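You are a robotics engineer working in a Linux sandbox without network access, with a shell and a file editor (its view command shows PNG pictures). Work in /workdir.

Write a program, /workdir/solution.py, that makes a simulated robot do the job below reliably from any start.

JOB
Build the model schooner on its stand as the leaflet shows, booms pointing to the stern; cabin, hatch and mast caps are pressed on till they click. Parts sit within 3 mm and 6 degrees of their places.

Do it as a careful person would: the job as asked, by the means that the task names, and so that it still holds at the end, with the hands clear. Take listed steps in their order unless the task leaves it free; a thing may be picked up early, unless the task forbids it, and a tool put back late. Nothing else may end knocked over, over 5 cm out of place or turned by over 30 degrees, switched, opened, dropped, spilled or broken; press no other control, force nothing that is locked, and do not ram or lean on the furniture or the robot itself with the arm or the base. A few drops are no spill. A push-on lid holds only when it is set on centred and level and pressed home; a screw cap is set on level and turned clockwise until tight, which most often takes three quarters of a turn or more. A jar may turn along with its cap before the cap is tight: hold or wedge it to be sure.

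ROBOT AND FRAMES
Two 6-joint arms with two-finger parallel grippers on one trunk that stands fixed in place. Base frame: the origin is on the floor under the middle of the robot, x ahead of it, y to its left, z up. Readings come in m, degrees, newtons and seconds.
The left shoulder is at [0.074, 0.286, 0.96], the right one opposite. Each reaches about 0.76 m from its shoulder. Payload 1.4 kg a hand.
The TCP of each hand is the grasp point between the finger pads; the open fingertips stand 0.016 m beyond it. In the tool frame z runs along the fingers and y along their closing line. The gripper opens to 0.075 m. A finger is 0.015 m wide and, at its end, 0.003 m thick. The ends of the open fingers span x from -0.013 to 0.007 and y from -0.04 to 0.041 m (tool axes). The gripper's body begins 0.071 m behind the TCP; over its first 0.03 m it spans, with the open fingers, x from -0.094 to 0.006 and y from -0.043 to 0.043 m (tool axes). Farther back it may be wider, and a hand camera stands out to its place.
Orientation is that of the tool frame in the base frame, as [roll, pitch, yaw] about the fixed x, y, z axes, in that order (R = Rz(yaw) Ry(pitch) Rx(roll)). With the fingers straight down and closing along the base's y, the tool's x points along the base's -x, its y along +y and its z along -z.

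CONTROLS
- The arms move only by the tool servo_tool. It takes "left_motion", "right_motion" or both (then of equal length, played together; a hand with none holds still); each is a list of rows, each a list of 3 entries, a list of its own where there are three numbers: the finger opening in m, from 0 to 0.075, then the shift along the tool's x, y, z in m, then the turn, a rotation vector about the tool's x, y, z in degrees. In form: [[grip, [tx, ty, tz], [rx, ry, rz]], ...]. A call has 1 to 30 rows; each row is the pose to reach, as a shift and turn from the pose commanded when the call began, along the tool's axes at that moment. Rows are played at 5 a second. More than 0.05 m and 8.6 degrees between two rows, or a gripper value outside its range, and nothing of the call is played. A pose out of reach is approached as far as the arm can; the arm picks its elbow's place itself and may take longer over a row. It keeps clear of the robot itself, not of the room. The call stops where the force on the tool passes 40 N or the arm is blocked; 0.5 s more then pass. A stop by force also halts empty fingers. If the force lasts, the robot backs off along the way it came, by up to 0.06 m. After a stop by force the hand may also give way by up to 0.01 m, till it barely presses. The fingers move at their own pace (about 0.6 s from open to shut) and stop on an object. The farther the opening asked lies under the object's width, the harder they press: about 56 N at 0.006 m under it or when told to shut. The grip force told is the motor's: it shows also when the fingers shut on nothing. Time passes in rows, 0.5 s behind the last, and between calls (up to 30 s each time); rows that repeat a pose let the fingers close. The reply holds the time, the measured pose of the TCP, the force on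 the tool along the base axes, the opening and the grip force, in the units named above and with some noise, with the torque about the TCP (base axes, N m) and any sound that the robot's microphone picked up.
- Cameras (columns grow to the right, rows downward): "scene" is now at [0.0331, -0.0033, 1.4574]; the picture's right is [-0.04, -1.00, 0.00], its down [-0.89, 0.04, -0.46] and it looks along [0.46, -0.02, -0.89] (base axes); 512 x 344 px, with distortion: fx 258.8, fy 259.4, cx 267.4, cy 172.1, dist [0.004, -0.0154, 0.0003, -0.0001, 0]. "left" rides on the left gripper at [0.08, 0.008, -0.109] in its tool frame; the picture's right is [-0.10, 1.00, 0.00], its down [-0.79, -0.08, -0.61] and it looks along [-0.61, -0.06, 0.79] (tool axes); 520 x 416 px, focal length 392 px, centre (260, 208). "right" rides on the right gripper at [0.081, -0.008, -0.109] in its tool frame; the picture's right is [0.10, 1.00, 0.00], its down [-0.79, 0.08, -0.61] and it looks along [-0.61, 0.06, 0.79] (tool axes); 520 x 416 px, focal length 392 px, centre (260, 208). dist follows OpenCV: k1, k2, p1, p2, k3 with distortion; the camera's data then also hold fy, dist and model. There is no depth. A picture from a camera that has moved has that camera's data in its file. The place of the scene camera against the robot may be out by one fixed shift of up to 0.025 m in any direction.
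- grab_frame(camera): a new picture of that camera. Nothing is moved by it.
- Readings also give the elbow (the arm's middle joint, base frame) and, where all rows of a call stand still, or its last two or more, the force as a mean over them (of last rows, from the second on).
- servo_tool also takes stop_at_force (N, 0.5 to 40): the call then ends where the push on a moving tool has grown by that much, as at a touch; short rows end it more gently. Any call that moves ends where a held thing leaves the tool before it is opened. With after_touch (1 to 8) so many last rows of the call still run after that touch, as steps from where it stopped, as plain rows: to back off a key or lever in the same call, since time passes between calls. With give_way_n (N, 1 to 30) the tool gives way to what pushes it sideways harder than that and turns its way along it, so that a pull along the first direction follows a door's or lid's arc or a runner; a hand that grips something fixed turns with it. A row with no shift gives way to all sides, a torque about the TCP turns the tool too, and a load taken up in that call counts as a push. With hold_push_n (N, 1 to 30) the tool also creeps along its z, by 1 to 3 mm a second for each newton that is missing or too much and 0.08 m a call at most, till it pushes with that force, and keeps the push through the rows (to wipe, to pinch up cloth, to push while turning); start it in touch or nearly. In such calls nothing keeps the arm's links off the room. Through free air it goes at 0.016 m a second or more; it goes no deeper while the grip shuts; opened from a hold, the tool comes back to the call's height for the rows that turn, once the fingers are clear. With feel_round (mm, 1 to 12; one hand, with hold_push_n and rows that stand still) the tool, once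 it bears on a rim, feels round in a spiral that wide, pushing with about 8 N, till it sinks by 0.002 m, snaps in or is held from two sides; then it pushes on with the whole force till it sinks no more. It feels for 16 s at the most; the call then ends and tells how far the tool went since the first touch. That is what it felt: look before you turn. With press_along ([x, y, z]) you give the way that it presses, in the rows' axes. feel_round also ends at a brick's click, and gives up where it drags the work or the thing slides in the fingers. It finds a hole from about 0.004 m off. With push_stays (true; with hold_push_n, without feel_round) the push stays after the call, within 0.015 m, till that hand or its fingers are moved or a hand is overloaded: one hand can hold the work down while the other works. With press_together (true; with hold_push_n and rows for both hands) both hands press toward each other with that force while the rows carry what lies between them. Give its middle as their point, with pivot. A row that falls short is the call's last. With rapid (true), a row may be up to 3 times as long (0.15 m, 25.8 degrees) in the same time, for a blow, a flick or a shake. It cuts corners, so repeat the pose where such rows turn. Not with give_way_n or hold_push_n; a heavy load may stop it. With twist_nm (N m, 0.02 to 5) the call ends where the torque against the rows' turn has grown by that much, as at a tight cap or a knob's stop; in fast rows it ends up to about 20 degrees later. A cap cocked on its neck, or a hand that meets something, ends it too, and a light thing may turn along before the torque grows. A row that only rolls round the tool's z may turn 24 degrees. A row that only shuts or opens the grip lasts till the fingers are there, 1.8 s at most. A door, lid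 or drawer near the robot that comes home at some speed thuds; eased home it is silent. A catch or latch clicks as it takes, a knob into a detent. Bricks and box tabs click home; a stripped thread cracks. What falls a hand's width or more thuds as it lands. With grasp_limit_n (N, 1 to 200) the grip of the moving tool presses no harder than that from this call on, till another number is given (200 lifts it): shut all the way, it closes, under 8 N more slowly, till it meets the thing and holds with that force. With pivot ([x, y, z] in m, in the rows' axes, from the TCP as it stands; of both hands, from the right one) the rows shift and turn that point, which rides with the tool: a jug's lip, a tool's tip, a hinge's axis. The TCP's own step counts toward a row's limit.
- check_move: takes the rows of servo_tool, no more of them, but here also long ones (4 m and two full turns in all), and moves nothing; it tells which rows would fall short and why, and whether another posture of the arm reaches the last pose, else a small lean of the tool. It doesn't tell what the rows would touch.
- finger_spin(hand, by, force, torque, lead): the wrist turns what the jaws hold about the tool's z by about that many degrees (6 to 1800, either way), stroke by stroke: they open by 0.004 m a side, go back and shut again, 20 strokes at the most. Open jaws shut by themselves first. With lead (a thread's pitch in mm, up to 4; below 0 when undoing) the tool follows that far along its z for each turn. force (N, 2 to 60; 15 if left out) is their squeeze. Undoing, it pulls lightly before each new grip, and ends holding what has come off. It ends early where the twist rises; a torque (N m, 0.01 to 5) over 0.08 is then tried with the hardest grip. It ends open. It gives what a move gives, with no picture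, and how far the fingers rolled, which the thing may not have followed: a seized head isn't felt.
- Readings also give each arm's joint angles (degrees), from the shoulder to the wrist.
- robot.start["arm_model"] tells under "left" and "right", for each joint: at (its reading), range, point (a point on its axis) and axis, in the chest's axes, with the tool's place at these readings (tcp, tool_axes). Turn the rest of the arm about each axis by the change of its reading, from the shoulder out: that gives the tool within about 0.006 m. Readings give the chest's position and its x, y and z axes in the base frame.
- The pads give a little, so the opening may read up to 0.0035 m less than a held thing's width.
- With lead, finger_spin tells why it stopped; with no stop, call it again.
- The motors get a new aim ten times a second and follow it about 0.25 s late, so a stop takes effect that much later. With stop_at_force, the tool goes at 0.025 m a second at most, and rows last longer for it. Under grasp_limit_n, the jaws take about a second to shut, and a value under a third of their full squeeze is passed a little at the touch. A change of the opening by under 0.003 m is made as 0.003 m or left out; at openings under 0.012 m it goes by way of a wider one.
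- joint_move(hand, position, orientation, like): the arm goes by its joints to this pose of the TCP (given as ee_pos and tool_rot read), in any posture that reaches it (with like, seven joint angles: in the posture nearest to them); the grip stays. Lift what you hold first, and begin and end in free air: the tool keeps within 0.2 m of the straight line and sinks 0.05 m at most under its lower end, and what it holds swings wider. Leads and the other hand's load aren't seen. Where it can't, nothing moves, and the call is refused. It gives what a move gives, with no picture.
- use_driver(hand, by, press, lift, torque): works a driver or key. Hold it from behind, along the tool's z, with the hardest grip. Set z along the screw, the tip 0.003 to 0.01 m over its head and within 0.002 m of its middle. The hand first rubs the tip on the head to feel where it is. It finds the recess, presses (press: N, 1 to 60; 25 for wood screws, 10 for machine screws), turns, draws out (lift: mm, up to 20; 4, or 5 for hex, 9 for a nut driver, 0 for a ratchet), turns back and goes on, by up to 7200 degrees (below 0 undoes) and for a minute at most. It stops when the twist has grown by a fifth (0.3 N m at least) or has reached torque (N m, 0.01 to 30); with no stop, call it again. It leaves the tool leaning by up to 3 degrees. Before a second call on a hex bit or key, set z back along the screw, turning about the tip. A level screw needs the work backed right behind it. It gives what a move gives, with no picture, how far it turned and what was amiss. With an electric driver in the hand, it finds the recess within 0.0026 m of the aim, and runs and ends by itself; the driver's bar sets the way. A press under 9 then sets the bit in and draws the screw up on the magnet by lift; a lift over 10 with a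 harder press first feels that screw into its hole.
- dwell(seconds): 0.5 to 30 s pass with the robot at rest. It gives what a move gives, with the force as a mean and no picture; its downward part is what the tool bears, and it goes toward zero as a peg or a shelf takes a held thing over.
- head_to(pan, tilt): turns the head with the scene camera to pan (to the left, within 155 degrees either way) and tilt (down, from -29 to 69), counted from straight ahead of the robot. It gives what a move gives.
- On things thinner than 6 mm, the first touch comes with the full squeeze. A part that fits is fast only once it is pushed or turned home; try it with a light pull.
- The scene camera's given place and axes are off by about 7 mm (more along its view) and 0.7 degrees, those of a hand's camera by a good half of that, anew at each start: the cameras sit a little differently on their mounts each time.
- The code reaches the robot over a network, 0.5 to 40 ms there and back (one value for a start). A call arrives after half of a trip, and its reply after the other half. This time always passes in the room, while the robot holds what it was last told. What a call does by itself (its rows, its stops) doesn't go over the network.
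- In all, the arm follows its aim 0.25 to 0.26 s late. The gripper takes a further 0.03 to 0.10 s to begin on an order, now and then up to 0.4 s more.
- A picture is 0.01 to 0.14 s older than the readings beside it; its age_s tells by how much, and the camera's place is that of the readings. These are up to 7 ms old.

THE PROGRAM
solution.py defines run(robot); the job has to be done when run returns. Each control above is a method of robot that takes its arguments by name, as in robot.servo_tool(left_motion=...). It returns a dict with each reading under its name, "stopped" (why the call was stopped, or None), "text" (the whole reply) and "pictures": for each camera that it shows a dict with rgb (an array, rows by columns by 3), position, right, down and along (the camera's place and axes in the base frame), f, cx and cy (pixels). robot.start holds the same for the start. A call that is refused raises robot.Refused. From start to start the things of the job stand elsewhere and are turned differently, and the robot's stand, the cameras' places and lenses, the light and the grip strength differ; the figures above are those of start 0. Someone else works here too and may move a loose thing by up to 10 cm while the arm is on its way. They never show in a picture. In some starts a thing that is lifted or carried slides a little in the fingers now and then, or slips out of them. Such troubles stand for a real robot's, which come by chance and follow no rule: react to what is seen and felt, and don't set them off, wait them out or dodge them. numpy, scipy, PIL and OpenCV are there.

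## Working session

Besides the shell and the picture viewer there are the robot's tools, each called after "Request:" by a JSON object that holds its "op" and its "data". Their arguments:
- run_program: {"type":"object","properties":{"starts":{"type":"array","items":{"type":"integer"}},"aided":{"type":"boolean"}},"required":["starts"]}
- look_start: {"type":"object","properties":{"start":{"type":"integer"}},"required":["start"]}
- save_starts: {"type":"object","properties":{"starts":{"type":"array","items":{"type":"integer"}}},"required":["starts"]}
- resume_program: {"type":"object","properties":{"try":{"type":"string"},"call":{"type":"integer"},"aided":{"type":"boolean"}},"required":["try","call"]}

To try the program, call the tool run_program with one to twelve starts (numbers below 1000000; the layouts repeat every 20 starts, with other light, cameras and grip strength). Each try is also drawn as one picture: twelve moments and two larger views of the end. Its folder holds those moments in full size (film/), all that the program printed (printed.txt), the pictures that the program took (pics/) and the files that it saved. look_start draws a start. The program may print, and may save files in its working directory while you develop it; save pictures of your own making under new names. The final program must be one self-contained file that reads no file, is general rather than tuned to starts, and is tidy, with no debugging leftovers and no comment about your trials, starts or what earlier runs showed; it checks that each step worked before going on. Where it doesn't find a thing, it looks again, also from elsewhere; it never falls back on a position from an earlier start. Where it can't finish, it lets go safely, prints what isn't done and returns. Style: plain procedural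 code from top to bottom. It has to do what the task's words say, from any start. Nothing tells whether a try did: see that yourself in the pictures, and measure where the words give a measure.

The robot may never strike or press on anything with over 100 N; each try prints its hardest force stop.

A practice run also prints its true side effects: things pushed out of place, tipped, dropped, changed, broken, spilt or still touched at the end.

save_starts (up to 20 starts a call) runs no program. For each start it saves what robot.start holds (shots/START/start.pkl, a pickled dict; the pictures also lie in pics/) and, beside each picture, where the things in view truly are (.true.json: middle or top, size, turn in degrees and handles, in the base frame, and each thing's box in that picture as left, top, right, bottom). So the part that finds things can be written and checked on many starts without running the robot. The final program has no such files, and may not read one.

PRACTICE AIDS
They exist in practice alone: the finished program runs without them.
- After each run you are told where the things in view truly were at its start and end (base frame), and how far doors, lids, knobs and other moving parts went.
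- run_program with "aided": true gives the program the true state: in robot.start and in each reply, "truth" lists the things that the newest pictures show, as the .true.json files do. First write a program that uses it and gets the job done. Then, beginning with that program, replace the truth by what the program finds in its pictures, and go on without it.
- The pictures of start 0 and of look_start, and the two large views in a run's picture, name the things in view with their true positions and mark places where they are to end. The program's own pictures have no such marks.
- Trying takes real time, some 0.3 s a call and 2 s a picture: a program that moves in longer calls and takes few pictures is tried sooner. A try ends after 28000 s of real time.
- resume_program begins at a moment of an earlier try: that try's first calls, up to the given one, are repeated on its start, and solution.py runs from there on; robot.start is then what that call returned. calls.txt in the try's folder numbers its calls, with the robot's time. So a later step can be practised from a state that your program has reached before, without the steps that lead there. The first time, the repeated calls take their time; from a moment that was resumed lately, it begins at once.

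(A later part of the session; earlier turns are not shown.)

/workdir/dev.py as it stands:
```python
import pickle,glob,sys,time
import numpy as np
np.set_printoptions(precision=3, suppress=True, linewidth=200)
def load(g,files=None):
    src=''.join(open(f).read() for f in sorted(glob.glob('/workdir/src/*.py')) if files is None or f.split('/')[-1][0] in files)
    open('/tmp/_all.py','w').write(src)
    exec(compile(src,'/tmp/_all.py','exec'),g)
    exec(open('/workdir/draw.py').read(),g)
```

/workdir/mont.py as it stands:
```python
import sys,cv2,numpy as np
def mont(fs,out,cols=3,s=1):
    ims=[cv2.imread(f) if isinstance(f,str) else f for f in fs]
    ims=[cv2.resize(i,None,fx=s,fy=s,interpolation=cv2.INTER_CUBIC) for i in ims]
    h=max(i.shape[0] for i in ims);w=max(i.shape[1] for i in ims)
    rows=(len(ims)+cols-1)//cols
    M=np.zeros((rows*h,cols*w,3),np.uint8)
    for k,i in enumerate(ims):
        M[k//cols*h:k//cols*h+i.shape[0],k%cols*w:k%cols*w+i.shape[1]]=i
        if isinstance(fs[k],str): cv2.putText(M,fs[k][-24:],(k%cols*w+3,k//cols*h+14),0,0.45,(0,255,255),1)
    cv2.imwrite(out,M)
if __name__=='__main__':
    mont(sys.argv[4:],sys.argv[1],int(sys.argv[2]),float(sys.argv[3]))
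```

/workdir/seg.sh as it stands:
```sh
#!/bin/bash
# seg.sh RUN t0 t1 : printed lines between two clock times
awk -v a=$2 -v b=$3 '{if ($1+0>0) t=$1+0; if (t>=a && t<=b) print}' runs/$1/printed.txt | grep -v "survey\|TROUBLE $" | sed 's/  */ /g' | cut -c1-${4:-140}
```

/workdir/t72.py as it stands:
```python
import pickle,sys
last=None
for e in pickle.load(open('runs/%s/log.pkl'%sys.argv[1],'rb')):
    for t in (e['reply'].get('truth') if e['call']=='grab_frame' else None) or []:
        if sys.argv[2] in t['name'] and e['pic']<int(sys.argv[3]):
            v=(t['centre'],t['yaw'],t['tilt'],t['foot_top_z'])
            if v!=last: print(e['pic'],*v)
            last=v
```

```bash
cd /workdir && cat src/e_world.py
```

```text
# ---------------------------------------------------------------- what is known: one Kalman filter over all poses

world = Record()
ARM_ERRORS = np.array([[1.5, 1.5, 1.5, 4, 2.5, 2.5],  # joint offsets in degrees
                       [0.01, 0.05, 0.1, 0.8, 1.5, 2],  # flex in degrees per newton metre
                       [0.03, 0.03, 0.02, 0.03, 0.03, 0.03],  # backlash
                       [0.08, 0.08, 0.08, 0.14, 0.14, 0.14]]) * DEG  # a rest that drifts with the posture
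USUAL_ERRORS = np.array([[0, 0, 0, -1, 0, 0], [0, 0.03, 0.03, 0.5, 0.9, 0.6], [-0.148, -0.055, -0.02, 0, -0.04, -0.035], [0] * 6]) * DEG
MOUNT_DOUBT = spread((3.5, 3.5, 7.5), 0.4)


def add_node(name, local, doubt, parent=None, **more):
    """A pose that rides on its parent's; the filter holds its error as a nudge along the parent's axes."""
    slots = len(world.covariance) + np.arange(len(doubt))
    world.covariance = block_diag(world.covariance, doubt)
    world.nodes.append(Record(name=name, local=local, parent=parent, slots=slots, effect=np.eye(6), **more))
    return world.nodes[-1]


def pose_of(node):
    return ORIGIN if node is None else pose_of(node.parent) @ node.local


def slopes_of(node, point):
    """How the filter's unknowns nudge the node about this point, along the base axes."""
    slopes = np.zeros((6, len(world.covariance)))
    while node is not None:
        above = pose_of(node.parent)
        slopes[:, node.slots] = lever(point - carry(above, node.local[:3, 3])) @ both(above[:3, :3]) @ node.effect
        node = node.parent
    return slopes


def doubt_between(node, reference, point):
    slopes = slopes_of(node, point) - slopes_of(reference, point)
    return slopes @ world.covariance @ slopes.T


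def learn(node, reference, information, pull):
    """Takes in a measurement of the node against the reference: its information and its pull on the node."""
    point = pose_of(node)[:3, 3]
    slopes = slopes_of(node, point) - slopes_of(reference, point)
    shared = world.covariance @ slopes.T
    gain = shared @ np.linalg.inv(np.eye(6) + information @ slopes @ shared)
    change = gain @ pull
    world.covariance -= gain @ information @ shared.T
    world.covariance = (world.covariance + world.covariance.T) / 2
    for each in world.nodes:
        if each.name in HANDS:
            each.errors += change[each.slots].reshape(4, 6)
            update_arm(each)
        else:
            each.local = nudged(each.local, change[each.slots])


def attach(node, parent):
    """From now on the node rides on this parent."""
    pose, above = pose_of(node), pose_of(parent)
    change = np.eye(len(world.covariance))
    change[node.slots] = both(above[:3, :3].T) @ (slopes_of(node, pose[:3, 3]) - slopes_of(parent, pose[:3, 3]))
    world.covariance = change @ world.covariance @ change.T
    node.parent, node.local = parent, inverse(above) @ pose


def loosen(node, doubt, about=None):
    """Allows for an unknown nudge of the node, given along the axes and about the origin of a pose."""
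    about = pose_of(node) if about is None else about
    into = both(pose_of(node.parent)[:3, :3].T) @ lever(pose_of(node)[:3, 3] - about[:3, 3]) @ both(about[:3, :3])
    world.covariance[np.ix_(node.slots, node.slots)] += into @ doubt @ into.T


def shake(arm):
    """Allows for an arm being less well known than it seemed."""
    world.covariance[arm.slots[:6], arm.slots[:6]] += (0.25 * ARM_ERRORS[0]) ** 2


def reset(node, parent, local, doubt):
    world.covariance[node.slots, :] = world.covariance[:, node.slots] = 0
    world.covariance[np.ix_(node.slots, node.slots)] = doubt
    node.parent, node.local = parent, local


def error_terms(arm, q):
    return np.array([np.ones(6), joint_effects(q)[1], np.where(arm.forward, 1, -1), np.ones(6)])


def update_arm(arm):
    """The true joint angles and tool pose that follow from the arm's reading."""
    arm.q = arm.reading + (arm.errors * arm.terms).sum(0)
    arm.local = link_poses(np.eye(4), arm.q)[6]


def note_reading(arm, tool):
    reading = joints_for(SHOULDERS[arm.name], tool)
    moved, arm.reading = norm(reading - arm.reading), reading
    kept, drift = np.exp(-moved / (30 * DEG)) * (0.95 if moved > 0.3 * DEG else 1), arm.slots[18:]
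    arm.errors[3] *= kept
    world.covariance[drift, :] *= kept
    world.covariance[:, drift] *= kept
    world.covariance[drift, drift] += (1 - kept ** 2) * ARM_ERRORS[3] ** 2
    arm.terms = error_terms(arm, reading)
    update_arm(arm)
    arm.effect = np.tile(joint_effects(arm.q)[0], 4) * arm.terms.ravel()


def read_tool(reply, hand):
    return frame(reply[hand + "_ee_pos"], Rotation.from_euler("xyz", reply[hand + "_tool_rot"], degrees=True).as_matrix())


def note_reply(reply):
    for hand, arm in world.arms.items():
        note_reading(arm, read_tool(reply, hand))
        arm.width = reply[hand + "_width"]
    return reply


def begin(robot):
    vars(world).update(robot=robot, covariance=np.zeros((0, 0)), nodes=[], things=[], lost=[], arms={}, fitted={},
                       fixtures={"platform": PLATFORM}, reserved=[], tried=[], sought=[], head=None, failures=0, random=np.random.default_rng(1))
    for hand in HANDS:
        tool = read_tool(robot.start, hand)
        base = add_node("shoulder", shifted(SHOULDERS[hand], (-0.005, 0, 0.003)), spread(14, 0.15))
        arm = add_node(hand, np.eye(4), np.diag(ARM_ERRORS.ravel() ** 2), base, errors=USUAL_ERRORS.copy(),
                       reading=joints_for(SHOULDERS[hand], tool), command=tool, opening=OPEN, synced=False,
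                       forward=np.ones(6, bool), trim=np.zeros(6), trims=0)
        axes = both(camera_mount(hand)[:3, :3])
        arm.camera = add_node("camera", camera_mount(hand), axes @ MOUNT_DOUBT @ axes.T, arm, casts=[],
                              given=inverse(tool) @ make_view(robot.start["pictures"][hand]).pose)
        world.arms[hand] = arm
    note_reply(robot.start)


def add_thing(name, local, doubt, parent=None, socket=None):
    """A thing of the kit; its socket is the hole or pin that it is in or on, and misses counts the views that lacked it."""
    world.things.append(add_node(name, local, doubt, parent, shape=SHAPES[name], socket=socket, misses=0,
                                 confirmed=False, clicked=False))
    return world.things[-1]


def forget(thing):
    world.lost.append(Record(name=thing.name, shape=thing.shape, local=pose_of(thing), parent=None))
    world.things = [other for other in world.things if not rides_on(other, thing)]
    world.fitted = {seat: part for seat, part in world.fitted.items() if part in world.things}


def named(name):
    return [thing for thing in world.things if thing.name == name]


def rides_on(node, other):
    return node is not None and (node is other or rides_on(node.parent, other))


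def middle_of(thing):
    return carry(pose_of(thing), thing.shape.centre)


def arm_bodies(arm, q=None, opening=None):
    """An arm's bodies as (shape, pose) pairs: fingers, palm, motor, links and camera."""
    poses = link_poses(arm.parent.local, arm.q if q is None else q)
    return (gripper(poses[6], arm.width if opening is None else opening) + [(MOTOR, poses[6])]
            + [(shape, poses[link]) for link, shape in LINKS.items()] + [(CAMERA_STALK[arm.name], poses[6])])


def placed(things):
    return [(thing.shape, pose_of(thing)) for thing in things]


def snapshot():
    return world.covariance.copy(), [(node, node.local, vars(node).get("errors", np.zeros(0)).copy()) for node in world.nodes]


def restore(saved):
    world.covariance = saved[0].copy()
    for node, local, errors in saved[1]:
        node.local = local
        if node.name in HANDS:
            node.errors = errors.copy()
            update_arm(node)


# ---------------------------------------------------------------- looking

def aim_view(view, without=()):
    """Gives the view its present pose and all that may block its sight."""
    view.pose = pose_of(view.camera)
    view.robot = [body for arm in world.arms.values() for body in arm_bodies(arm)[:3 if view.camera is arm.camera else None]]
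    view.blockers = view.robot + placed(thing for thing in world.things if thing not in without)
    return view


def balance(view):
    """Takes the camera's colour cast out of a view; it is learnt from the bare table."""
    places = box(np.linspace(0.25, 0.6, 15), np.linspace(-0.45, 0.45, 40), [TABLE])
    pixels = project(view, places[in_sight(view, places)])
    if len(pixels) > 50 and len(view.camera.casts) < 7:
        view.camera.casts.append(np.median(-np.diff(np.log(pixels_at(view.image, pixels[None])[0] + 12)), 0) - PALETTE["table"][:2])
    red, blue = np.median(view.camera.casts, 0).clip(-0.12, 0.12) if view.camera.casts else (0, 0)
    view.image = (view.image + 12) * np.exp(np.float32([-red, 0, blue])) - 12
    return view


def take_picture(arm):
    view = make_view(world.robot.grab_frame(camera=arm.name)["pictures"][arm.name])
    note_reading(arm, view.pose @ inverse(arm.camera.given))
    view.camera = arm.camera
    return balance(aim_view(view))


def scene_picture():
    view = make_view(world.robot.grab_frame(camera="scene")["pictures"]["scene"])
    world.head = view.camera = world.head or add_node("head", view.pose, spread(15, 0.8), casts=[])
    return balance(aim_view(view))


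def fit_noise(view, shape, pose, edges):
    """The error that a fit can't know of; most of it is in the distance from the camera, the more so the narrower the outline."""
    middle, noise = carry(pose, shape.centre), spread(0.08, 0.2)
    outward = dots(edges.pixels, edges.normals)
    width = norm(outward - edges.normals @ np.linalg.lstsq(edges.normals, outward, rcond=None)[0]) / len(outward) ** 0.5
    noise[:3, :3] += np.clip(0.3 / (width + 1), 0.006, 0.025) ** 2 * np.outer(middle - view.pose[:3, 3], middle - view.pose[:3, 3])
    return lever(pose[:3, 3] - middle) @ noise @ lever(pose[:3, 3] - middle).T


def evidence(fit, pose, noise, trust=1.0):
    """A fit's information and its pull on this pose, weakened by that noise."""
    damping = trust * np.linalg.inv(np.eye(6) + trust * fit.information @ noise)
    return damping @ fit.information, damping @ (fit.pull + fit.information @ step_between(pose, fit.pose))


def slid(view, pose, shape, pixels):
    """The pose shifted by that many pixels in the picture."""
    distance = (carry(pose, shape.centre) - view.pose[:3, 3]) @ view.pose[:3, 2]
    return shifted(pose, view.pose[:3, :2] @ pixels * distance / view.focal)


def search_starts(view, shape, pose, root, edges, moves, reach):
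    """Poses to start a fit from: stepped along the doubt that changes the outline most, then slid to suit the picture."""
    shifts = np.linalg.lstsq(edges.normals, moves, rcond=0.05)[0]
    _, sizes, modes = np.linalg.svd((moves - edges.normals @ shifts) / len(moves) ** 0.5, full_matrices=False)
    pixels = np.dstack(np.meshgrid(*[np.arange(-reach, reach + 1)] * 2))
    unlikely = dots(pixels @ np.linalg.inv(shifts @ shifts.T + 4 * np.eye(2)), pixels)
    count, found = min(int(sizes[0]), 7), []
    for amount in np.arange(-count, count + 1) * 2.5 / max(count, 1):
        turned = nudged(pose, root @ modes[0] * amount)
        turned = slid(view, turned, shape, -shifts @ modes[0] * amount)
        scores = shift_scores(view, visible_edges(shape, turned, view), reach) - 0.004 * (unlikely + amount ** 2)
        found.append((scores.max(), amount, slid(view, turned, shape, peak_of(scores) - reach)))
    return [start for _, _, start in sorted(found, reverse=True)[:3]]


def measure(view, thing):
    """Fits a thing where it is expected. Returns the fit, or None where too little of it is in sight."""
    aim_view(view, [thing])
    shape, pose = thing.shape, pose_of(thing)
    edges = visible_edges(shape, pose, view)
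    if edges.weights.sum() < 10:
        return None
    noise = fit_noise(view, shape, pose, edges)
    doubt = doubt_between(thing, view.camera, pose[:3, 3]) + noise
    root = np.linalg.cholesky(doubt)
    moves = edge_slopes(view, pose, shape.points[edges.index], edges.normals) @ root
    reach = int(min(3 * lengths(moves).max() + 2, 80))
    starts = [pose] + (search_starts(view, shape, pose, root, edges, moves, reach) if reach > 7 else [])
    fits = [rate(fit_shape(shape, pose, view, doubt, (min(reach, 6), 3, 2) if reach > 3 else (3, 2), start), shape, view) for start in starts]
    for fit in fits:
        fit.surprise = norm(np.linalg.solve(root, step_between(pose, fit.pose))) ** 2
    fit = max(fits, key=lambda fit: fit.score - 0.004 * fit.surprise)
    fit.good = fit.surprise < 40 and fit.support > 0.22 and fit.score > np.interp(reach, (5, 25), (0.4, 0.6 + 4 / (fit.count + 10)))
    if fit.good:
        learn(thing, view.camera, *evidence(fit, pose, noise, 0.3))
    return fit


def measure_all(view, things):
    """Measures these things, the plainest first. An unsure camera tries several to begin with and keeps the best outcome."""
    amounts = {thing: visible_edges(thing.shape, pose_of(thing), aim_view(view, [thing])).weights.sum() for thing in things}
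    order = [thing for thing in sorted(amounts, key=amounts.get, reverse=True) if amounts[thing] >= 10]
    unsure = [thing for thing in order if np.trace(doubt_between(thing, view.camera, middle_of(thing))[:3, :3]) > 0.008 ** 2]
    before, outcomes = snapshot(), []
    for first in unsure[:4] or order[:1]:
        restore(before)
        fits = {thing: measure(view, thing) for thing in sorted(order, key=lambda thing: thing is not first)}
        fits = {thing: fit for thing, fit in fits.items() if fit}
        outcomes.append((sum(fit.score * fit.count for fit in fits.values() if fit.good), len(outcomes), fits, snapshot()))
    _, _, fits, after = max(outcomes, default=(0, 0, {}, before))
    restore(after)
    return fits


def mean_score(fits):
    scores = [fit.count * (fit.score if fit.good else min(fit.score, 0.5)) for fit in fits.values()]
    return sum(scores) / max(1, sum(fit.count for fit in fits.values()))


def measure_or_allow(view, things, mishaps):
    """Measures these things, and again with each mishap allowed for if they don't suit the view well.

    A mishap is a slip, an arm that is off, or both, and the gain by which it has to suit the view better.
    Returns the fits, and whether a mishap is taken to have happened."""
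    before = snapshot()
    fits, after, happened = measure_all(view, things), snapshot(), False
    for slip, arm, gain in mishaps:
        if fits and mean_score(fits) < 1.2 - 3 * gain:
            restore(before)
            if slip:
                loosen(*slip)
            if arm:
                shake(arm)
            wider = measure_all(view, things)
            amount = sum(fit.count for fit in wider.values() if fit.good)
            if amount and mean_score(wider) > mean_score(fits) + gain * (1 + (30 if slip else 130) / amount):
                log("  slipped", slip and slip[0].name, arm and "ARM", round(mean_score(fits), 2), round(mean_score(wider), 2), step_between(dict((n, l) for n, l, _ in after[1])[things[0]], things[0].local) * (1000, 1000, 1000, 57, 57, 57))  #D
                fits, after, happened = wider, snapshot(), True
            restore(after)
    return fits, happened


def study(view, *slips):
    """Measures all that a view shows. An arm may be off, and each slip, (thing, doubt, about), may have happened."""
    groups = [[thing for thing in world.things if rides_on(thing, slip[0]) and not any(rides_on(thing, later[0]) for later in slips[k + 1:])]
              for k, slip in enumerate(slips)]
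    steady = [thing for thing in world.things if thing.name != "leaflet" and not any(thing in group for group in groups)]
    view.fits, _ = measure_or_allow(view, steady, [(None, view.camera.parent, 0.22)])
    for slip, group in zip(slips, groups):
        before, holder = pose_of(slip[0]), slip[0].parent
        mishaps = [(slip, None, 0.15 if holder is view.camera.parent and slip[0].name not in BIG else 0.05)]
        if holder is other_arm(view.camera.parent):
            mishaps.append((slip, holder, 0.15))
        fits, slipped = measure_or_allow(view, group, mishaps)
        view.fits |= fits
        if slipped and slip[0].name == "stand" and norm(step_between(before, pose_of(slip[0]))[:3]) > 2 * MM:
            shake(view.camera.parent)
    view.fields = {}
    for thing, fit in view.fits.items():
        thing.misses = 0 if fit.good else thing.misses + (fit.count > 20 and fit.score < 0.4)
    return aim_view(view)


def look(arm, *slips):
    return study(take_picture(arm), *slips)


def shows(view, thing):
    return thing in view.fits and bool(view.fits[thing].good)


def lacks(view, thing):
    return thing in view.fits and view.fits[thing].count > 20 and view.fits[thing].score < 0.3


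def calibrate_mount(arm):
    """Finds the camera's place on its hand from the outline of the open fingers. Returns the view."""
    view, tool, fits = take_picture(arm), pose_of(arm), []
    view.blockers, into = [(PALM, tool)], lever(tool[:3, 3] - view.pose[:3, 3]) @ both(view.pose[:3, :3])
    for distance in np.arange(-20, 21, 4) * MM:
        start = shifted(tool, view.pose[:3, 2] * distance)
        shift = peak_of(shift_scores(view, visible_edges(OPEN_FINGERS, start, view), 48)) - 48
        start = shifted(start, view.pose[:3, :2] @ shift * 0.13 / view.focal)
        fits.append(fit_shape(OPEN_FINGERS, tool, view, into @ MOUNT_DOUBT @ into.T, (10, 6, 3, 2, 2), start))
    fit = max(fits, key=lambda fit: fit.support)
    log("  mount", arm.name, round(fit.support, 2), step_between(tool, fit.pose)[:3] * 1000)  #D
    if fit.support > 0.56:
        learn(arm, arm.camera, *evidence(fit, tool, spread(0.25, 0.2)))
    return aim_view(view)
```

```bash
cd /workdir && python shv.py 1 3 018_start215 213 214 215 216 218 230 && python t72.py runs/018_start215 bowsprit 231 | tail -25
```

```text
Traceback (most recent call last):
  File "/workdir/t72.py", line 3, in <module>
    for e in pickle.load(open('runs/%s/log.pkl'%sys.argv[1],'rb')):
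                         ~~~~^^^^^^^^^^^^^^^^^^^^^^^^^^^^^^^^^^^^
FileNotFoundError: [Errno 2] No such file or directory: 'runs/runs/018_start215/log.pkl'
```

View /workdir/v/a.png

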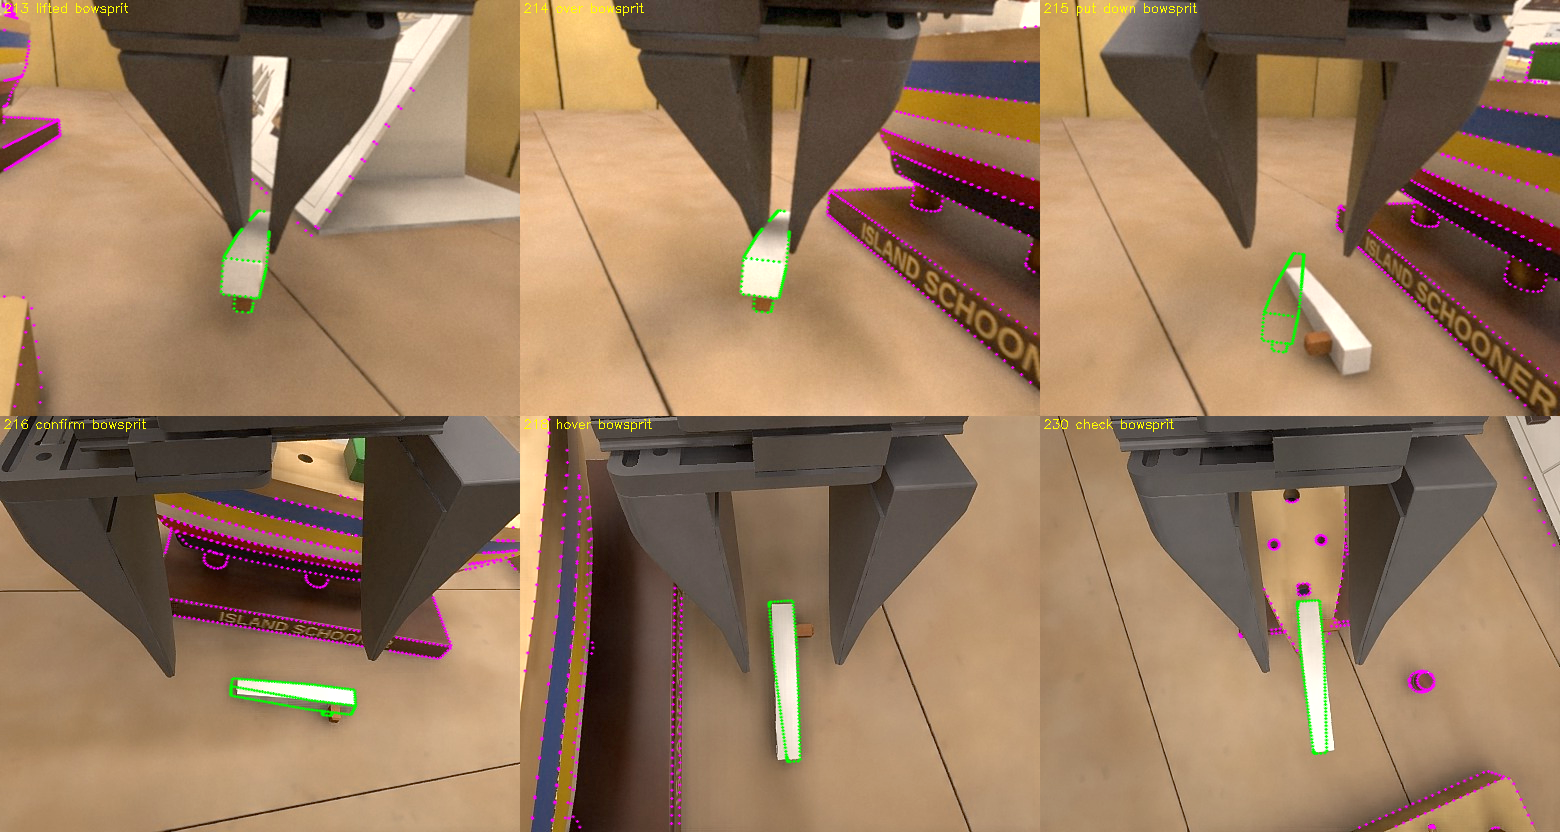

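```bash
cd /workdir && cat src/g_find.py
```

```text
# ---------------------------------------------------------------- finding things

BIG = ("stand", "red plank", "blue plank", "yellow plank", "tray", "deck", "keel", "leaflet", "white plank")
FLAT = (*PLANKS, "tray", "stand")
FACING = ("tray", "leaflet")
LOOK_ALIKES = ("cask", "helm", "cap")


def plan_view(eye, pitch, area):
    """A view from this place straight down on an area of the table, with that much of it to a pixel."""
    view = Record(pose=frame(eye, np.diag([1, -1, -1])), focal=(eye[2] - TABLE) / pitch, blockers=[], pitch=pitch,
                  centre=np.array([eye[0] - area[0, 0], area[1, 1] - eye[1]]) / pitch, size=(np.ptp(area, axis=0) / pitch).astype(int))
    view.places = on_level(view, np.dstack(np.meshgrid(*map(np.arange, view.size))), TABLE)
    return view


MAP = plan_view(Z * 1000, 2 * MM, np.array([(0.14, -0.72), (0.96, 0.72)]))


def paint(image, view, points, value):
    """Fills the outline of these points in an image of the view."""
    points = points[(points - view.pose[:3, 3]) @ view.pose[:3, 2] > 0.015]
    if len(points):
        cv2.fillConvexPoly(image, cv2.convexHull(project(view, points).round().astype(np.int32)), value)
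    return image


def flat_tops():
    """The corners and the colour of each known top that a part may lie on, the lowest first."""
    tops = [(carry(pose_of(thing), thing.shape.solids[0].points), thing.shape.solids[0].colour) for thing in world.things if thing.name in FLAT]
    return sorted(tops, key=lambda top: top[0][:, 2].max())


def ground_map():
    heights = np.full(MAP.size[::-1], TABLE, np.float32)
    for corners, _ in flat_tops():
        paint(heights, MAP, corners, corners[:, 2].max())
    return np.dstack([MAP.places[..., :2], heights])


def coverage(view, places):
    """How well a hand's view shows each of these places, from 0 to 1."""
    free = np.ones(view.size[::-1], np.float32)
    free[[0, -1]] = free[:, [0, -1]] = 0
    for shape, pose in view.blockers:
        for solid in shape.solids[any(shape is SHAPES[name] for name in FLAT):]:
            paint(free, view, carry(pose, solid.points if shape.solids[1:] else shape.cloud), 0)
    rays = view.pose[:3, 3] - places
    distance = lengths(rays)
    return (pixels_at(cv2.erode(free, np.ones((7, 7))), project(view, places))
            * np.clip((0.7 - distance) / 0.35, 0, 1) * np.clip((rays[..., 2] / distance - 0.35) / 0.35, 0, 1))


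def colour_heat(views, name):
    """For each cell of the map, how much a spot of the part's colours stands out there in these views."""
    shape = SHAPES[name]
    colours = np.array([solid.colour for solid in shape.solids])[shape.skin[:, 6].astype(int)]
    colours = [colour for colour in set(colours) if np.mean(colours == colour) > 0.15]
    places = ground_map() + Z * (0.04 if name == "large gaff" else 0.009)
    under = [(cv2.dilate(paint(np.zeros(MAP.size[::-1]), MAP, corners, 3), np.ones((9, 9))), colour) for corners, colour in flat_tops()]
    total, ground, weight = np.zeros((3, *MAP.size[::-1]), np.float32)
    for view in views:
        shown = coverage(view, places)
        cells = shown > 0
        pixels = pixels_at(view.image, project(view, places))[cells]
        own = sum(likeness(pixels, colour) for colour in colours)
        rest = likeness(pixels, "table") + likeness(pixels, "pale wood")
        for mask, colour in under:
            rest[mask[cells] > 0] += 3 * likeness(pixels[mask[cells] > 0], colour)
        total[cells] += shown[cells] * own / (own + rest + 0.02)
        ground[cells] += shown[cells] * rest / (own + rest + 0.02)
        weight += shown
    width = np.sort(np.ptp(shape.corners, axis=0))[1].clip(0, 0.03) / MAP.pitch
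    spot, round_it, on_table = (cv2.GaussianBlur(values, (0, 0), blur) / (cv2.GaussianBlur(weight, (0, 0), blur) + 0.3)
                                for values, blur in ((total, 0.3 * width), (total, 1.5 * width), (ground, 12)))
    return (spot - round_it) * np.clip(2 * on_table, 0.3, 1)


def yaws_for(name, count):
    yaws = wrap(np.arange(count) * 2 * np.pi / count)
    return yaws[abs(yaws) < 40 * DEG] if name in FACING else yaws


def outline_heat(view, name):
    """For each cell of the map, how well a big thing that stands there, turned in the best way, goes with the view."""
    pixels = project(view, MAP.places)
    area = np.vstack([MAP.places[((pixels > 0) & (pixels < view.size)).all(2)], view.pose[:3, 3]])[:, :2]
    shape, level = SHAPES[name], plan_view(view.pose[:3, 3], 3 * MM, np.array([area.min(0) - 0.03, area.max(0) + 0.03]))
    pixels = project(view, level.places)
    shown = cv2.erode(np.float32(((pixels > 0) & (pixels < view.size)).all(2)), np.ones((5, 5)))
    image, half = pixels_at(view.image, pixels), int(1.6 * shape.radius / level.pitch) + 2
    for other, pose in view.blockers:
        if other is not SHAPES["tray"] and other is not SHAPES["leaflet"]:
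            paint(shown, level, carry(pose, other.solids[0].points), 0)
    field = np.dstack([*edge_field(image, 1.2), colour_share(image, shape.solids[0].colour)]) * cv2.erode(shown, np.ones((4, 4)))[..., None]
    field = np.pad(field, ((half, half), (half, half), (0, 0)))
    place = on_level(level, np.argwhere(shown).mean(0)[::-1], TABLE) if shown.any() else level.places[0, 0]
    wide, heat = Record(**vars(level) | dict(centre=level.centre + 1000, size=level.size + 2000)), 0
    for yaw in yaws_for(name, 90):
        pose, kernel = resting(name, turn(Z * yaw), place), np.zeros((2 * half + 1, 2 * half + 1, 4), np.float32)
        edges, skin = visible_edges(shape, pose, wide), visible_skin(shape, pose, wide)[0]
        (u, v), (x, y) = (np.clip(p - project(wide, place) + half + 0.5, 0, 2 * half).astype(int).T for p in (edges.pixels, skin))
        a, b = edges.normals.T
        np.add.at(kernel[..., :3], (v, u), ([a * a - 0.3, 2 * a * b, b * b - 0.3] * edges.weights).T / (edges.weights.sum() + 1))
        np.add.at(kernel[..., 3], (y, x), 0.2 / max(len(skin), 1))
        heat = np.maximum(heat, cv2.matchTemplate(field, kernel, cv2.TM_CCORR))
    return pixels_at(np.pad(heat, 1), project(level, MAP.places) + 1)


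def peaks_in(heat, count, apart):
    """The places of the highest peaks of a map."""
    places = []
    while len(places) < count and heat.max() > 0.04:
        places.append(MAP.places[tuple(peak_of(heat)[::-1])])
        cv2.circle(heat, peak_of(heat), int(apart / MAP.pitch), 0, -1)
    return places


def grounds_near(place, name):
    """The levels that a part may rest on at this place."""
    u, v = project(MAP, place).astype(int)
    return [TABLE] if name in BIG else np.unique(ground_map()[max(v - 4, 0):v + 5, max(u - 4, 0):u + 5, 2].round(3))


def likely_poses(view, name, place, within):
    """The resting poses near a place whose edges and colours go best with the view."""
    shape, bare, found = SHAPES[name], Record(**vars(view) | dict(blockers=[])), []
    scale = view.focal / norm(view.pose[:3, 3] - place)
    reach, blur = int(within * scale) + 2, max(1.2, shape.radius * scale / 45)
    squares = windows(edge_field(view.image, blur), reach)
    shares = {colour: windows([colour_share(view.image, colour) - 0.4], reach) for colour in {solid.colour for solid in shape.solids}}
    for rest, ground in itertools.product(rests_of(name), grounds_near(place, name)):
        count = 1 if name in ROUND and abs(rest[2, 2]) > 0.999 else int(np.clip(2 * shape.radius * scale / blur, 24, 72))
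        merits, poses = [], []
        for yaw in yaws_for(name, count):
            pose = resting(name, turn(Z * yaw) @ rest, np.array([*place[:2], ground]))
            edges, (pixels, colours) = visible_edges(shape, pose, bare), visible_skin(shape, pose, bare)
            skip, middle = 1 + len(pixels) // 50, carry(pose, shape.centre)
            (u, v), colours = pixels[::skip].round().astype(int).T, colours[::skip]
            scores = edge_scores(squares, edges) - 0.12 * edges.weights.sum() + 0.2 * skip * sum(
                shares[colour][v[colours == colour], u[colours == colour]].sum((0, 1)) for colour in set(colours))
            merits.append(scores.max())
            poses.append(shifted(pose, on_level(view, project(view, middle) + peak_of(scores) - reach, middle[2]) - middle))
        tops = np.flatnonzero((merits >= np.roll(merits, 1)) & (merits >= np.roll(merits, -1)))
        found += [(merits[k], poses[k]) for k in sorted(tops, key=merits.__getitem__)[-2:]]
    return [pose for _, pose in sorted(found, key=lambda each: -each[0])[:8]]


def sunk_by(points, things):
    """How deep these points are in the things or in the table."""
    return -min([points[:, 2].min() - TABLE] + [clearance(shape, carry(inverse(pose), points)).min() for shape, pose in placed(things)])


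def is_taken(name, pose):
    """Whether a known thing is in this place already."""
    core = carry(pose, (SHAPES[name].skin[:, :3] + SHAPES[name].centre) / 2)
    return sunk_by(core, [thing for thing in world.things if name in BIG or thing.name not in FLAT]) > MM


def sightings(view, name, place, within):
    """Fits of a thing of this name near a place, the best first."""
    shape, doubt = SHAPES[name], spread((3, 3, 1 + 9 * (view.camera is world.head)), (0.7, 0.7, 6))
    fits = [rate(fit_shape(shape, pose, view, doubt, (3, 2, 2)), shape, view) for pose in likely_poses(view, name, place, within)]
    return sorted(fits, key=lambda fit: -fit.merit)


def candidates(views, name, wanted):
    """Fits of what looks most like a thing of this name in the wanted cells of the map, the best first."""
    fits, shape, radius = [], SHAPES[name], SHAPES[name].radius
    for view in views:
        view.blockers = view.robot + placed(world.things)
    if name in BIG:
        for view in views:
            for place in peaks_in(outline_heat(view, name) * wanted, 3, 0.04):
                fits += sightings(view, name, place, 0.012)[:1]
    else:
        for place in peaks_in(colour_heat(views, name) * wanted, 6, np.clip(1.3 * radius, 0.015, 0.03)):
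            shown = {view: coverage(view, place[None, None] + Z * 0.02).item() for view in views}
            seen = [fit for view in sorted(views, key=shown.get)[-2:] if shown[view] > 0.3 * max(shown.values())
                    for fit in sightings(view, name, place, 0.008 + 0.5 * radius)[:1]]
            if seen:
                fits.append(max(seen, key=lambda fit: fit.merit))
                fits[-1].score = np.mean([fit.score for fit in seen]) - 0.1 * (len(seen) < 2)
    for place in tray_stations(name):
        seen = [rate(fit_shape(shape, pose_of(place), view, spread(1.5, 2), (3, 2, 2)), shape, view) for view in views]
        fits += sorted((fit for fit in seen if fit.count > 20 and fit.score > 0.7), key=lambda fit: fit.score)[-1:]
    return sorted((fit for fit in fits if fit.score > 0.45 and not is_taken(name, fit.pose)), key=lambda fit: -fit.score)


def joint_fit(name, pose, views, leaning):
    """The pose near this one that suits all the views; a leaning thing may be tilted and raised."""
    shape, slack = SHAPES[name], spread(0.5, 0.5)
    doubt, guess = spread((3, 3, 4 if leaning else 0.5), (12, 12, 8) if leaning else (1.5, 1.5, 8)), pose
    for reaches in ((5, 3), (3, 2)):
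        parts = [evidence(fit_shape(shape, pose, view, doubt, reaches), pose, slack) for view in views]
        information = np.linalg.inv(doubt) + sum(part[0] for part in parts)
        pose = nudged(pose, np.linalg.solve(information, sum(part[1] for part in parts) + np.linalg.solve(doubt, step_between(pose, guess))))
    fits = [rate(fit_shape(shape, pose, view, slack, (2,)), shape, view) for view in views]
    support, score, merit, count = np.mean([(fit.support, fit.score, fit.merit, fit.count) for fit in fits], 0)
    unlikely = 0.04 * leaning + 25 * max(0, sunk_by(carry(pose, shape.cloud), world.things) - 1.2 * MM) * (not socket_at(name, pose))
    return Record(name=name, pose=pose, doubt=np.linalg.inv(information) + slack, support=support, score=score, merit=merit - unlikely * count)


def inspect(name, pose):
    """Looks closely, from two sides, at what seems to be a thing in this pose, and takes note of what it is."""
    probe, views = Record(shape=SHAPES[name], local=pose, parent=None), []
    middle = middle_of(probe)
    for _ in range(2):
        arm = go_to_see([probe], middle, 0.18 + 1.2 * probe.shape.radius, [view.pose[:3, 3] for view in views], placed([probe]))
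        views += [look(arm)] if arm else []
    names = [other for other in (LOOK_ALIKES if name in LOOK_ALIKES else [name]) if is_missing(other)]
    fits = [joint_fit(other, fit.pose, views, leaning) for other in names for view in views
            for fit in sightings(view, other, middle, 0.015)[:5] for leaning in (False, True)[:1 + (other not in FACING + ("stand",))]]
    fits += [joint_fit(name, pose, views, False)] if views and socket_at(name, pose) else []
    fits = sorted((fit for fit in fits if not is_taken(fit.name, fit.pose)), key=lambda fit: -fit.merit)
    say_fits(name, pose, fits, views)  #D
    lenience = 0.04 * min(world.sought.count(name) + (name == "helm"), 3)
    if fits and fits[0].score > 0.6 - lenience and fits[0].support > 0.33 - 0.6 * lenience:
        back = inverse(views[-1].pose)
        thing = add_thing(fits[0].name, back @ fits[0].pose, both(back[:3, :3]) @ fits[0].doubt @ both(back[:3, :3]).T, views[-1].camera)
        attach(thing, None)
        thing.socket, thing.confirmed = socket_at(thing.name, pose_of(thing)), True


def socket_at(name, pose):
    return next((place for place in tray_stations(name) if norm(pose_of(place)[:3, 3] - pose[:3, 3]) < 0.004 and pose[2, 2] > 0.95), None)


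def is_missing(name):
    return len(named(name)) < 1 + (name in ROUND)


def survey(wanted, most):
    """Pictures from the hands that together show the wanted cells of the map."""
    places, need, views = ground_map()[::12, ::12], wanted[::12, ::12].astype(float), []
    for arm in world.arms.values():
        reachable = lengths(places - arm.parent.local[:3, 3]) < 0.8
        own, postures = need * reachable * (places[..., 1] * SIDE[arm.name] > -0.08), []
        while not load_of(arm) and len(postures) < most and own.sum() > 0.08 * wanted[::12, ::12].sum() / most + 1:
            targets = world.random.choice(places.reshape(-1, 3), 30, p=own.ravel() / own.sum())
            options = [q for target in targets for q in itertools.islice(view_postures(arm, target, 0.37, 40, 40), 2)]
            posture = first_free(arm, sorted(options, key=lambda q: -(coverage(view_from(arm, q), places) * own).sum()))
            if posture is None:
                break
            left = 1 - 0.8 * coverage(view_from(arm, posture), places)
            own, need, postures = own * left, need * left, postures + [posture]
        while postures:
            arm.opening = OPEN
            travel(arm, postures.pop(span(np.array(postures), arm.q).argmin()))
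            views.append(look(arm))
            say("survey", None, views[-1])  #D
    return views


def cells_near(things, distance):
    """The cells of the map within that distance of the area that these things span."""
    inside = paint(np.zeros(MAP.size[::-1], np.uint8), MAP, np.vstack([carry(pose, shape.corners) for shape, pose in placed(things)]), 1)
    return cv2.distanceTransform(1 - inside, cv2.DIST_L2, 5) * MAP.pitch <= distance


def find(names, views, wanted):
    """Finds the missing things of these names among what the views show of the wanted cells."""
    for name in names:
        for fit in candidates(views, name, wanted) if views and is_missing(name) else ():
            if is_missing(name) and not is_taken(name, fit.pose):
                inspect(name, fit.pose)
```

```bash
cd /workdir && for n in bowspr helm cask cabin hatch cap jib; do echo "== $n"; grep -h "check $n" runs/018_*/printed.txt | awk '{for(i=4;i<8;i++) if ($i ~ /\//) {printf "%s%s ", ($(i-1)=="BAD"?"B":""), $i; break}}' ; echo; done; ./seg.sh 018_start215 2330 2900 150 | grep -v "run in\|#4\|#5" | head -150
```

```text
== bowspr
0.59/0.88/88 0.80/0.90/35 0.46/0.73/75 0.71/1.06/99 0.70/1.02/74 0.67/1.02/88 0.72/1.03/123 0.76/1.11/89 0.69/0.98/77 0.62/0.94/66 0.49/0.78/116 0.70/1.01/86 0.41/0.72/130 0.38/0.74/102 B0.10/0.18/120 B0.11/0.24/131 0.80/1.09/136 0.66/1.01/72 0.62/0.90/116 0.78/1.13/100 0.60/0.95/86 0.75/1.03/130 0.64/0.95/99 0.63/0.99/103 0.55/0.81/79 0.72/1.07/91 
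== helm
0.52/0.68/26 0.55/0.83/37 0.61/0.82/30 0.44/0.72/41 0.50/0.74/42 0.57/0.65/22 0.56/0.63/26 0.48/0.75/35 0.51/0.72/40 0.42/0.71/37 0.47/0.71/43 0.51/0.79/51 0.28/0.42/26 0.65/0.91/50 0.51/0.60/28 0.57/0.73/24 0.55/0.80/40 0.32/0.56/40 0.82/1.12/49 0.50/0.77/35 0.50/0.73/32 
== cask
0.83/1.02/34 0.71/0.93/30 0.63/0.81/30 0.59/0.86/39 0.65/0.87/23 0.64/0.89/39 0.74/0.83/29 0.51/0.75/39 0.58/0.59/13 0.58/0.81/35 0.77/0.93/27 0.57/0.82/39 0.72/0.92/32 0.70/0.87/35 0.57/0.76/29 0.43/0.60/23 0.80/0.99/28 0.67/0.90/39 0.88/0.95/29 0.59/0.78/39 0.63/0.79/33 0.68/0.80/41 0.66/0.82/32 0.58/0.72/23 0.64/0.89/30 0.47/0.75/32 0.81/0.96/29 0.61/0.82/41 0.65/0.90/32 0.52/0.79/34 0.69/0.89/41 0.50/0.68/24 0.72/0.87/30 0.74/1.03/31 0.64/0.85/32 0.70/0.95/34 0.81/0.96/25 0.77/0.96/38 0.50/0.72/28 0.58/0.80/36 
== cabin
0.70/0.87/98 0.62/0.91/88 0.50/0.79/83 0.66/0.99/113 0.66/0.98/93 0.69/1.03/98 0.60/0.81/78 0.66/1.00/97 0.59/0.75/91 0.65/0.77/82 0.61/0.90/102 0.69/1.03/96 0.58/0.78/118 0.70/1.04/116 0.57/0.70/28 0.70/1.01/93 0.58/0.85/88 0.69/0.97/108 0.52/0.77/87 0.64/0.97/95 
== hatch
0.58/0.82/98 0.70/0.81/33 0.60/0.80/43 0.67/1.02/80 0.68/0.97/62 0.80/1.13/60 0.62/0.95/65 0.62/0.97/78 0.82/0.92/37 0.54/0.88/82 0.61/0.76/23 0.69/1.02/85 0.81/1.06/37 0.56/0.89/80 0.55/0.86/46 0.72/1.07/86 0.50/0.85/76 0.69/1.01/76 0.65/0.98/60 0.64/0.99/86 
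== cap
0.65/0.91/35 0.57/0.86/44 0.70/0.96/44 0.53/0.80/45 0.50/0.49/35 0.63/0.91/44 0.51/0.76/42 0.65/0.91/44 0.58/0.85/48 0.44/0.73/44 0.53/0.79/35 0.67/0.95/44 0.56/0.78/49 0.65/0.94/42 0.54/0.81/49 0.69/1.00/42 0.61/0.56/38 0.65/0.91/44 0.56/0.80/50 0.67/0.93/44 0.49/0.47/42 0.58/0.83/44 0.50/0.74/39 0.65/0.81/43 0.54/0.74/19 0.71/1.00/44 0.28/0.58/48 0.69/0.97/45 0.67/0.91/35 0.56/0.87/45 0.58/0.80/49 0.52/0.79/45 0.52/0.78/48 0.67/0.95/44 0.55/0.81/52 0.71/1.00/43 
== jib
0.55/0.80/125 0.70/0.96/132 0.44/0.72/108 0.59/0.84/143 0.60/0.93/204 0.59/0.86/144 0.58/0.88/177 0.51/0.77/115 0.55/0.86/174 0.59/0.88/147 0.60/0.88/181 0.56/0.86/144 0.64/0.94/189 0.41/0.66/122 B0.13/0.20/229 B0.11/0.12/237 0.59/0.92/198 0.56/0.85/138 0.56/0.83/176 0.44/0.68/117 0.58/0.84/203 0.62/0.94/148 
2333 peck 1 0 [-1.4 0.7 0.4]
2335 peck 1 2.5 [-0.2 2.1 -0.4]
2335 slipped stand None 0.76 0.9 [-2.1 0.6 0. 0.1 -0. -0.9]
2335 slipped mast None 0.81 0.91 [ 0.1 -0.1 -0.1 1.7 1.1 0.1]
2335 slipped mast None 0.59 0.94 [ 0.1 0.1 -0. -1.6 0.8 -0.2]
2335 seen [-0.9 7.9 0.2]
2345 peck 2 0 [-1.4 0.3 0.5]
2347 peck 2 2.5 [0.1 1.7 0.2]
2347 slipped stand None 0.74 0.88 [-3.2 0.5 -0. 0.1 -0. -0.9]
2347 seen [-1.3 8.1 0.4]
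2367 peck 3 0 [-0.6 1.9 0.9]
2369 peck 3 2.5 [-0.2 1.8 -0.2]
2369 slipped stand None 0.73 0.87 [-4.1 0.6 0. -0. -0. -1. ]
2369 slipped large gaff None 0.69 0.78 [-0. -0. -0. -0.1 -0.4 -2.6]
2369 seen [-2.1 8.9 0.1]
2382 slipped stand None 0.63 0.82 [-3. 0.6 -0. -0.3 0.1 -0.7]
2382 seen [-0.6 6.9 8.1]
2386 seen [0. 7.4 8. ]
2392 slipped stand None 0.77 0.86 [-2.6 0.2 0. -0.1 -0.1 -0.9]
2392 slipped mast None 0.75 0.86 [-0.1 0. 0. -0.6 -0.5 -0. ]
2392 seen [-1.7 5.9 7.3]
2399 slipped stand None 0.67 0.75 [-1.7 1.2 -0.1 -0. -0.2 -1.1]
2399 seen [0.1 7.6 6.1]
2406 slipped stand None 0.81 0.88 [-1.8 -0.2 0.2 -0.3 0. -1.3]
2406 slipped large gaff None 0.57 0.67 [-0. -0. -0. -0.2 -0.2 -2.8]
2406 seen [-2.7 6.4 6.3]
2411 peck 4 0 [-2.5 6.7 -1. ]
2413 peck 4 2.5 [-2.2 6.7 -1.7]
2413 slipped mast None 0.92 1.05 [ 0. 0.1 0. -1.1 0.5 -0.1]
2413 slipped mast None 0.81 0.9 [-0. 0.1 0. -1.6 0.1 -0.2]
2413 seen [-2. 7. -0.5]
2424 peck 5 0 [-1.8 2.5 -0.1]
2426 peck 5 2.5 [-1.8 2.2 -0.8]
2426 slipped stand None 0.72 0.87 [-2.5 0.9 -0. 0.1 -0. -1.4]
2426 slipped large gaff None 0.69 0.77 [-0. -0. -0. -0.5 0.1 2. ]
2426 seen [-2.9 7.3 -0.2]
2438 peck 6 0 [-3.6 2. -0.1]
2440 peck 6 2.5 [-3. 2.4 -0.5]
2440 slipped stand None 0.81 0.87 [-1.9 0.9 -0. 0.1 -0. -0.9]
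2440 seen [-3.6 7.1 -0.1]
2460 peck 7 0 [-1.6 -2.7 1.9]
2463 peck 7 2.5 [ 0.7 -3.1 -0.7]
2463 slipped stand None 0.44 0.85 [-5.9 1.9 -0.1 0.3 -0.1 -2.6]
2463 seen [-0.6 5.9 0.1]
2474 slipped stand None 0.75 0.85 [ 1.7 1.1 0.2 -0.5 -0.1 -4.3]
2474 seen [-0.9 12.2 8. ]
2479 slipped stand None 0.7 0.88 [-1. -0.3 -0. 0. 0.1 2.6]
2479 slipped mast None 0.74 1.01 [-0.1 0.1 0.1 -0.7 -1.4 -0. ]
2479 slipped large gaff None 0.73 0.82 [-0. -0. 0. -0.2 0.2 4.6]
2479 seen [-1.2 6.2 7.5]
2482 slipped stand None 0.73 0.9 [-3.1 0.7 -0. -0.1 -0. -0.9]
2482 slipped mast None 0.5 0.71 [-0. 0.1 0. -0.9 -0. -0.1]
2482 seen [-1.7 6.3 5.5]
2487 slipped stand None 0.73 0.86 [-4.5 1.3 0.1 -0.1 -0. -1.1]
2487 slipped mast None 0.91 1.05 [-0. 0.1 0. -0.7 -0.3 -0. ]
2487 slipped large gaff None 0.69 0.82 [-0. -0. 0. 0. 0.3 1.3]
2487 seen [-2.2 6.9 6.9]
2492 slipped stand None 0.7 0.9 [-4.5 1.5 0.1 -0.1 0. -1.1]
2492 seen [-1.4 7.4 6.3]
2497 peck 8 0 [-2.6 8.4 1.6]
2499 peck 8 2.5 [ 0.5 7.8 -1.4]
2499 seen [0.5 9.1 0. ]
2510 peck 9 0 [-1.3 0.2 0.9]
2512 peck 9 2.5 [-0.8 0.5 0. ]
2512 slipped stand None 0.63 0.93 [-2.4 2.2 0. 0. -0.1 -1.8]
2512 slipped mast None 0.86 1.05 [ 0. 0.1 0. -1.2 0. -0.1]
2512 slipped large gaff None 0.62 0.71 [-0. 0. -0. -0.9 0.5 9.5]
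2512 seen [-1. 6.3 0.9]
2523 peck 10 0 [-3.4 -0.4 1.2]
2526 peck 10 2.5 [-3.1 -0.6 0.4]
2526 slipped stand None 0.78 0.89 [-2.7 1.9 0.1 -0.1 -0. -1.5]
2526 seen [-3.9 6.5 0.4]
2535 peck 11 0 [-3.2 2.1 1.1]
2537 peck 11 2.5 [-3.3 3.4 0.4]
2537 slipped stand None 0.84 0.91 [-2. 1.5 0.1 -0.1 0. -0.5]
2537 seen [-3.5 6.5 0.6]
Trouble: the bowsprit doesn't go in
2541 bowsprit right legs 1 value 3.2 width 9.5 tilt 34 to [367.8 6.1 836.4]
2556 slipped large gaff None 0.59 0.74 [-0. -0. 0. 0.3 1.2 -1.2]
2556 seen [-2.1 5.9 10. ]
2561 slipped mast None 0.74 0.88 [-0. 0.1 -0. -1.1 -0.9 -0.1]
2561 seen [-1.7 6. 10.1]
2566 slipped stand None 0.68 0.8 [-9.2 8.7 0.2 -0.2 0.1 -1.1]
2566 slipped mast None 0.77 0.89 [-0. 0.3 0.5 -2.8 0.5 -0.4]
2566 slipped stand None 0.31 0.76 [ 5.1 -7.4 0.1 -0.1 -0.1 -0.3]
2566 seen [-1.1 7. 5.9]
2572 slipped stand None 0.69 0.75 [-2.1 1.8 0. -0. -0. -2. ]
2572 seen [-0.8 9.4 5.7]
2576 slipped stand None 0.63 0.74 [-2.4 -1.9 -0. 0. -0. -2.1]
2576 seen [-2.5 6.6 6.7]
2581 peck 0 0 [-3.3 5.3 -0.5]
2583 peck 0 2.5 [-2.9 4.9 -1.3]
2583 seen [-2.7 5.9 -0.1]
2598 peck 1 0 [-4.3 -0.2 0.7]
2600 peck 1 2.5 [-4.3 -0.2 -0.1]
2600 slipped mast None 0.8 0.87 [ 0. -0. 0. 0. 0.3 -0. ]
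2600 slipped stand None 0.51 0.76 [-2.7 0.6 0. -0.1 -0. -2. ]
2600 seen [-7. 8.2 -0. ]
2616 peck 2 0 [-1.2 -1.9 2.6]
2618 peck 2 2.5 [ 0.7 -1. 0.1]
2618 slipped stand None 0.46 0.76 [-1.6 -1.1 -0. 0. -0. -3.3]
2618 seen [-0.6 7.6 0.1]
2638 peck 3 0 [-3.8 -0.5 1.1]
2640 peck 3 2.5 [-3.4 -0.5 0.3]
2640 seen [-2.5 3. 0.2]
2650 slipped mast None 0.53 1.0 [ 0.1 0.2 0. -2.4 1.3 -0.3]
2650 slipped mast None 0.58 0.7 [0. 0. 0.2 0.2 0.6 0. ]
2650 slipped bowsprit None 0.67 0.81 [-3.7 0.9 1.8 -0. -0.6 0. ]
2650 seen [-7.1 0.4 9.3]
2656 seen [-2.2 3.3 8.4]
2661 slipped stand None 0.38 0.76 [-1.1 0.3 0. -0.1 0.1 -3.2]
2661 seen [-1.8 6.4 6.5]
2665 slipped stand None 0.48 0.73 [-1.9 2.6 0. -0. 0. -1.5]
2665 seen [-1.9 7. 5.6]
2672 slipped large gaff None 0.47 0.66 [ 0. -0. -0. 0.2 -0.4 -0.5]
2672 seen [0.2 3. 5.7]
2677 peck 4 0 [-1.1 0.4 0.1]
2679 peck 4 2.5 [-1.4 0.9 -0.8]
2679 slipped mast None 0.82 0.89 [ 0. 0. 0.1 -0.2 0.5 -0. ]
2679 slipped stand None 0.66 0.76 [-2.3 0.3 0. -0.1 -0.1 -1. ]
2679 seen [-4.1 5.4 0.2]
2690 peck 5 0 [-1.8 -0.6 0.4]
2692 peck 5 2.5 [-1.3 -1.2 0. ]
2692 slipped stand None 0.68 0.78 [-1.7 0.1 0. -0. 0. -2.1]
2692 seen [-2.5 6.1 0.5]
2703 peck 6 0 [-2.7 0.3 1.2]
2705 peck 6 2.5 [-2.3 -0.4 0.4]
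2705 slipped mast None 0.71 0.78 [-0.2 0.3 0.3 -3.6 -1.7 -0.1]
2705 slipped stand None 0.66 0.77 [-1.4 2.2 0. -0.1 0. -1.8]
2705 seen [-3.3 6.4 0.7]
2723 peck 7 0 [-1.8 -1.6 1.2]
2725 peck 7 2.5 [-1.4 -1.8 0.4]
2725 slipped mast None 0.68 0.75 [ 0. -0.2 -0. 2. 0.9 0.1]
2725 slipped stand None 0.59 0.72 [-3.4 -1.8 -0. -0. -0. -2.3]
2725 seen [-5.6 6.8 0. ]
2739 slipped mast None 0.7 0.85 [-0.1 -0.4 -0.1 4.5 -0.9 0.5]
2739 seen [0.5 2.2 6.7]
2743 slipped mast None 0.71 0.87 [ 0.1 0.2 -0. -1.5 1.7 -0.3]
2743 seen [3.6 8. 6.1]
2746 slipped stand None 0.59 0.73 [-4.6 -2.2 -0. -0.1 -0. -2.6]
2746 seen [-4.9 4.9 6.3]
2753 seen [4.9 3. 4.5]
2760 slipped stand None 0.72 0.82 [-2. 2.9 -0. -0.1 0. -2.6]
2760 seen [-2.4 6.5 6.2]
2765 peck 8 0 [-2.1 4.5 -0.8]
2767 peck 8 2.5 [-0.9 3.8 -2.2]
2767 seen [-1.8 4.2 -0.7]
2783 peck 9 0 [-1. 0.4 -0.7]
2785 peck 9 2.5 [-0.5 0.8 -1.8]
2785 seen [-0.5 0.8 -1.4]
```

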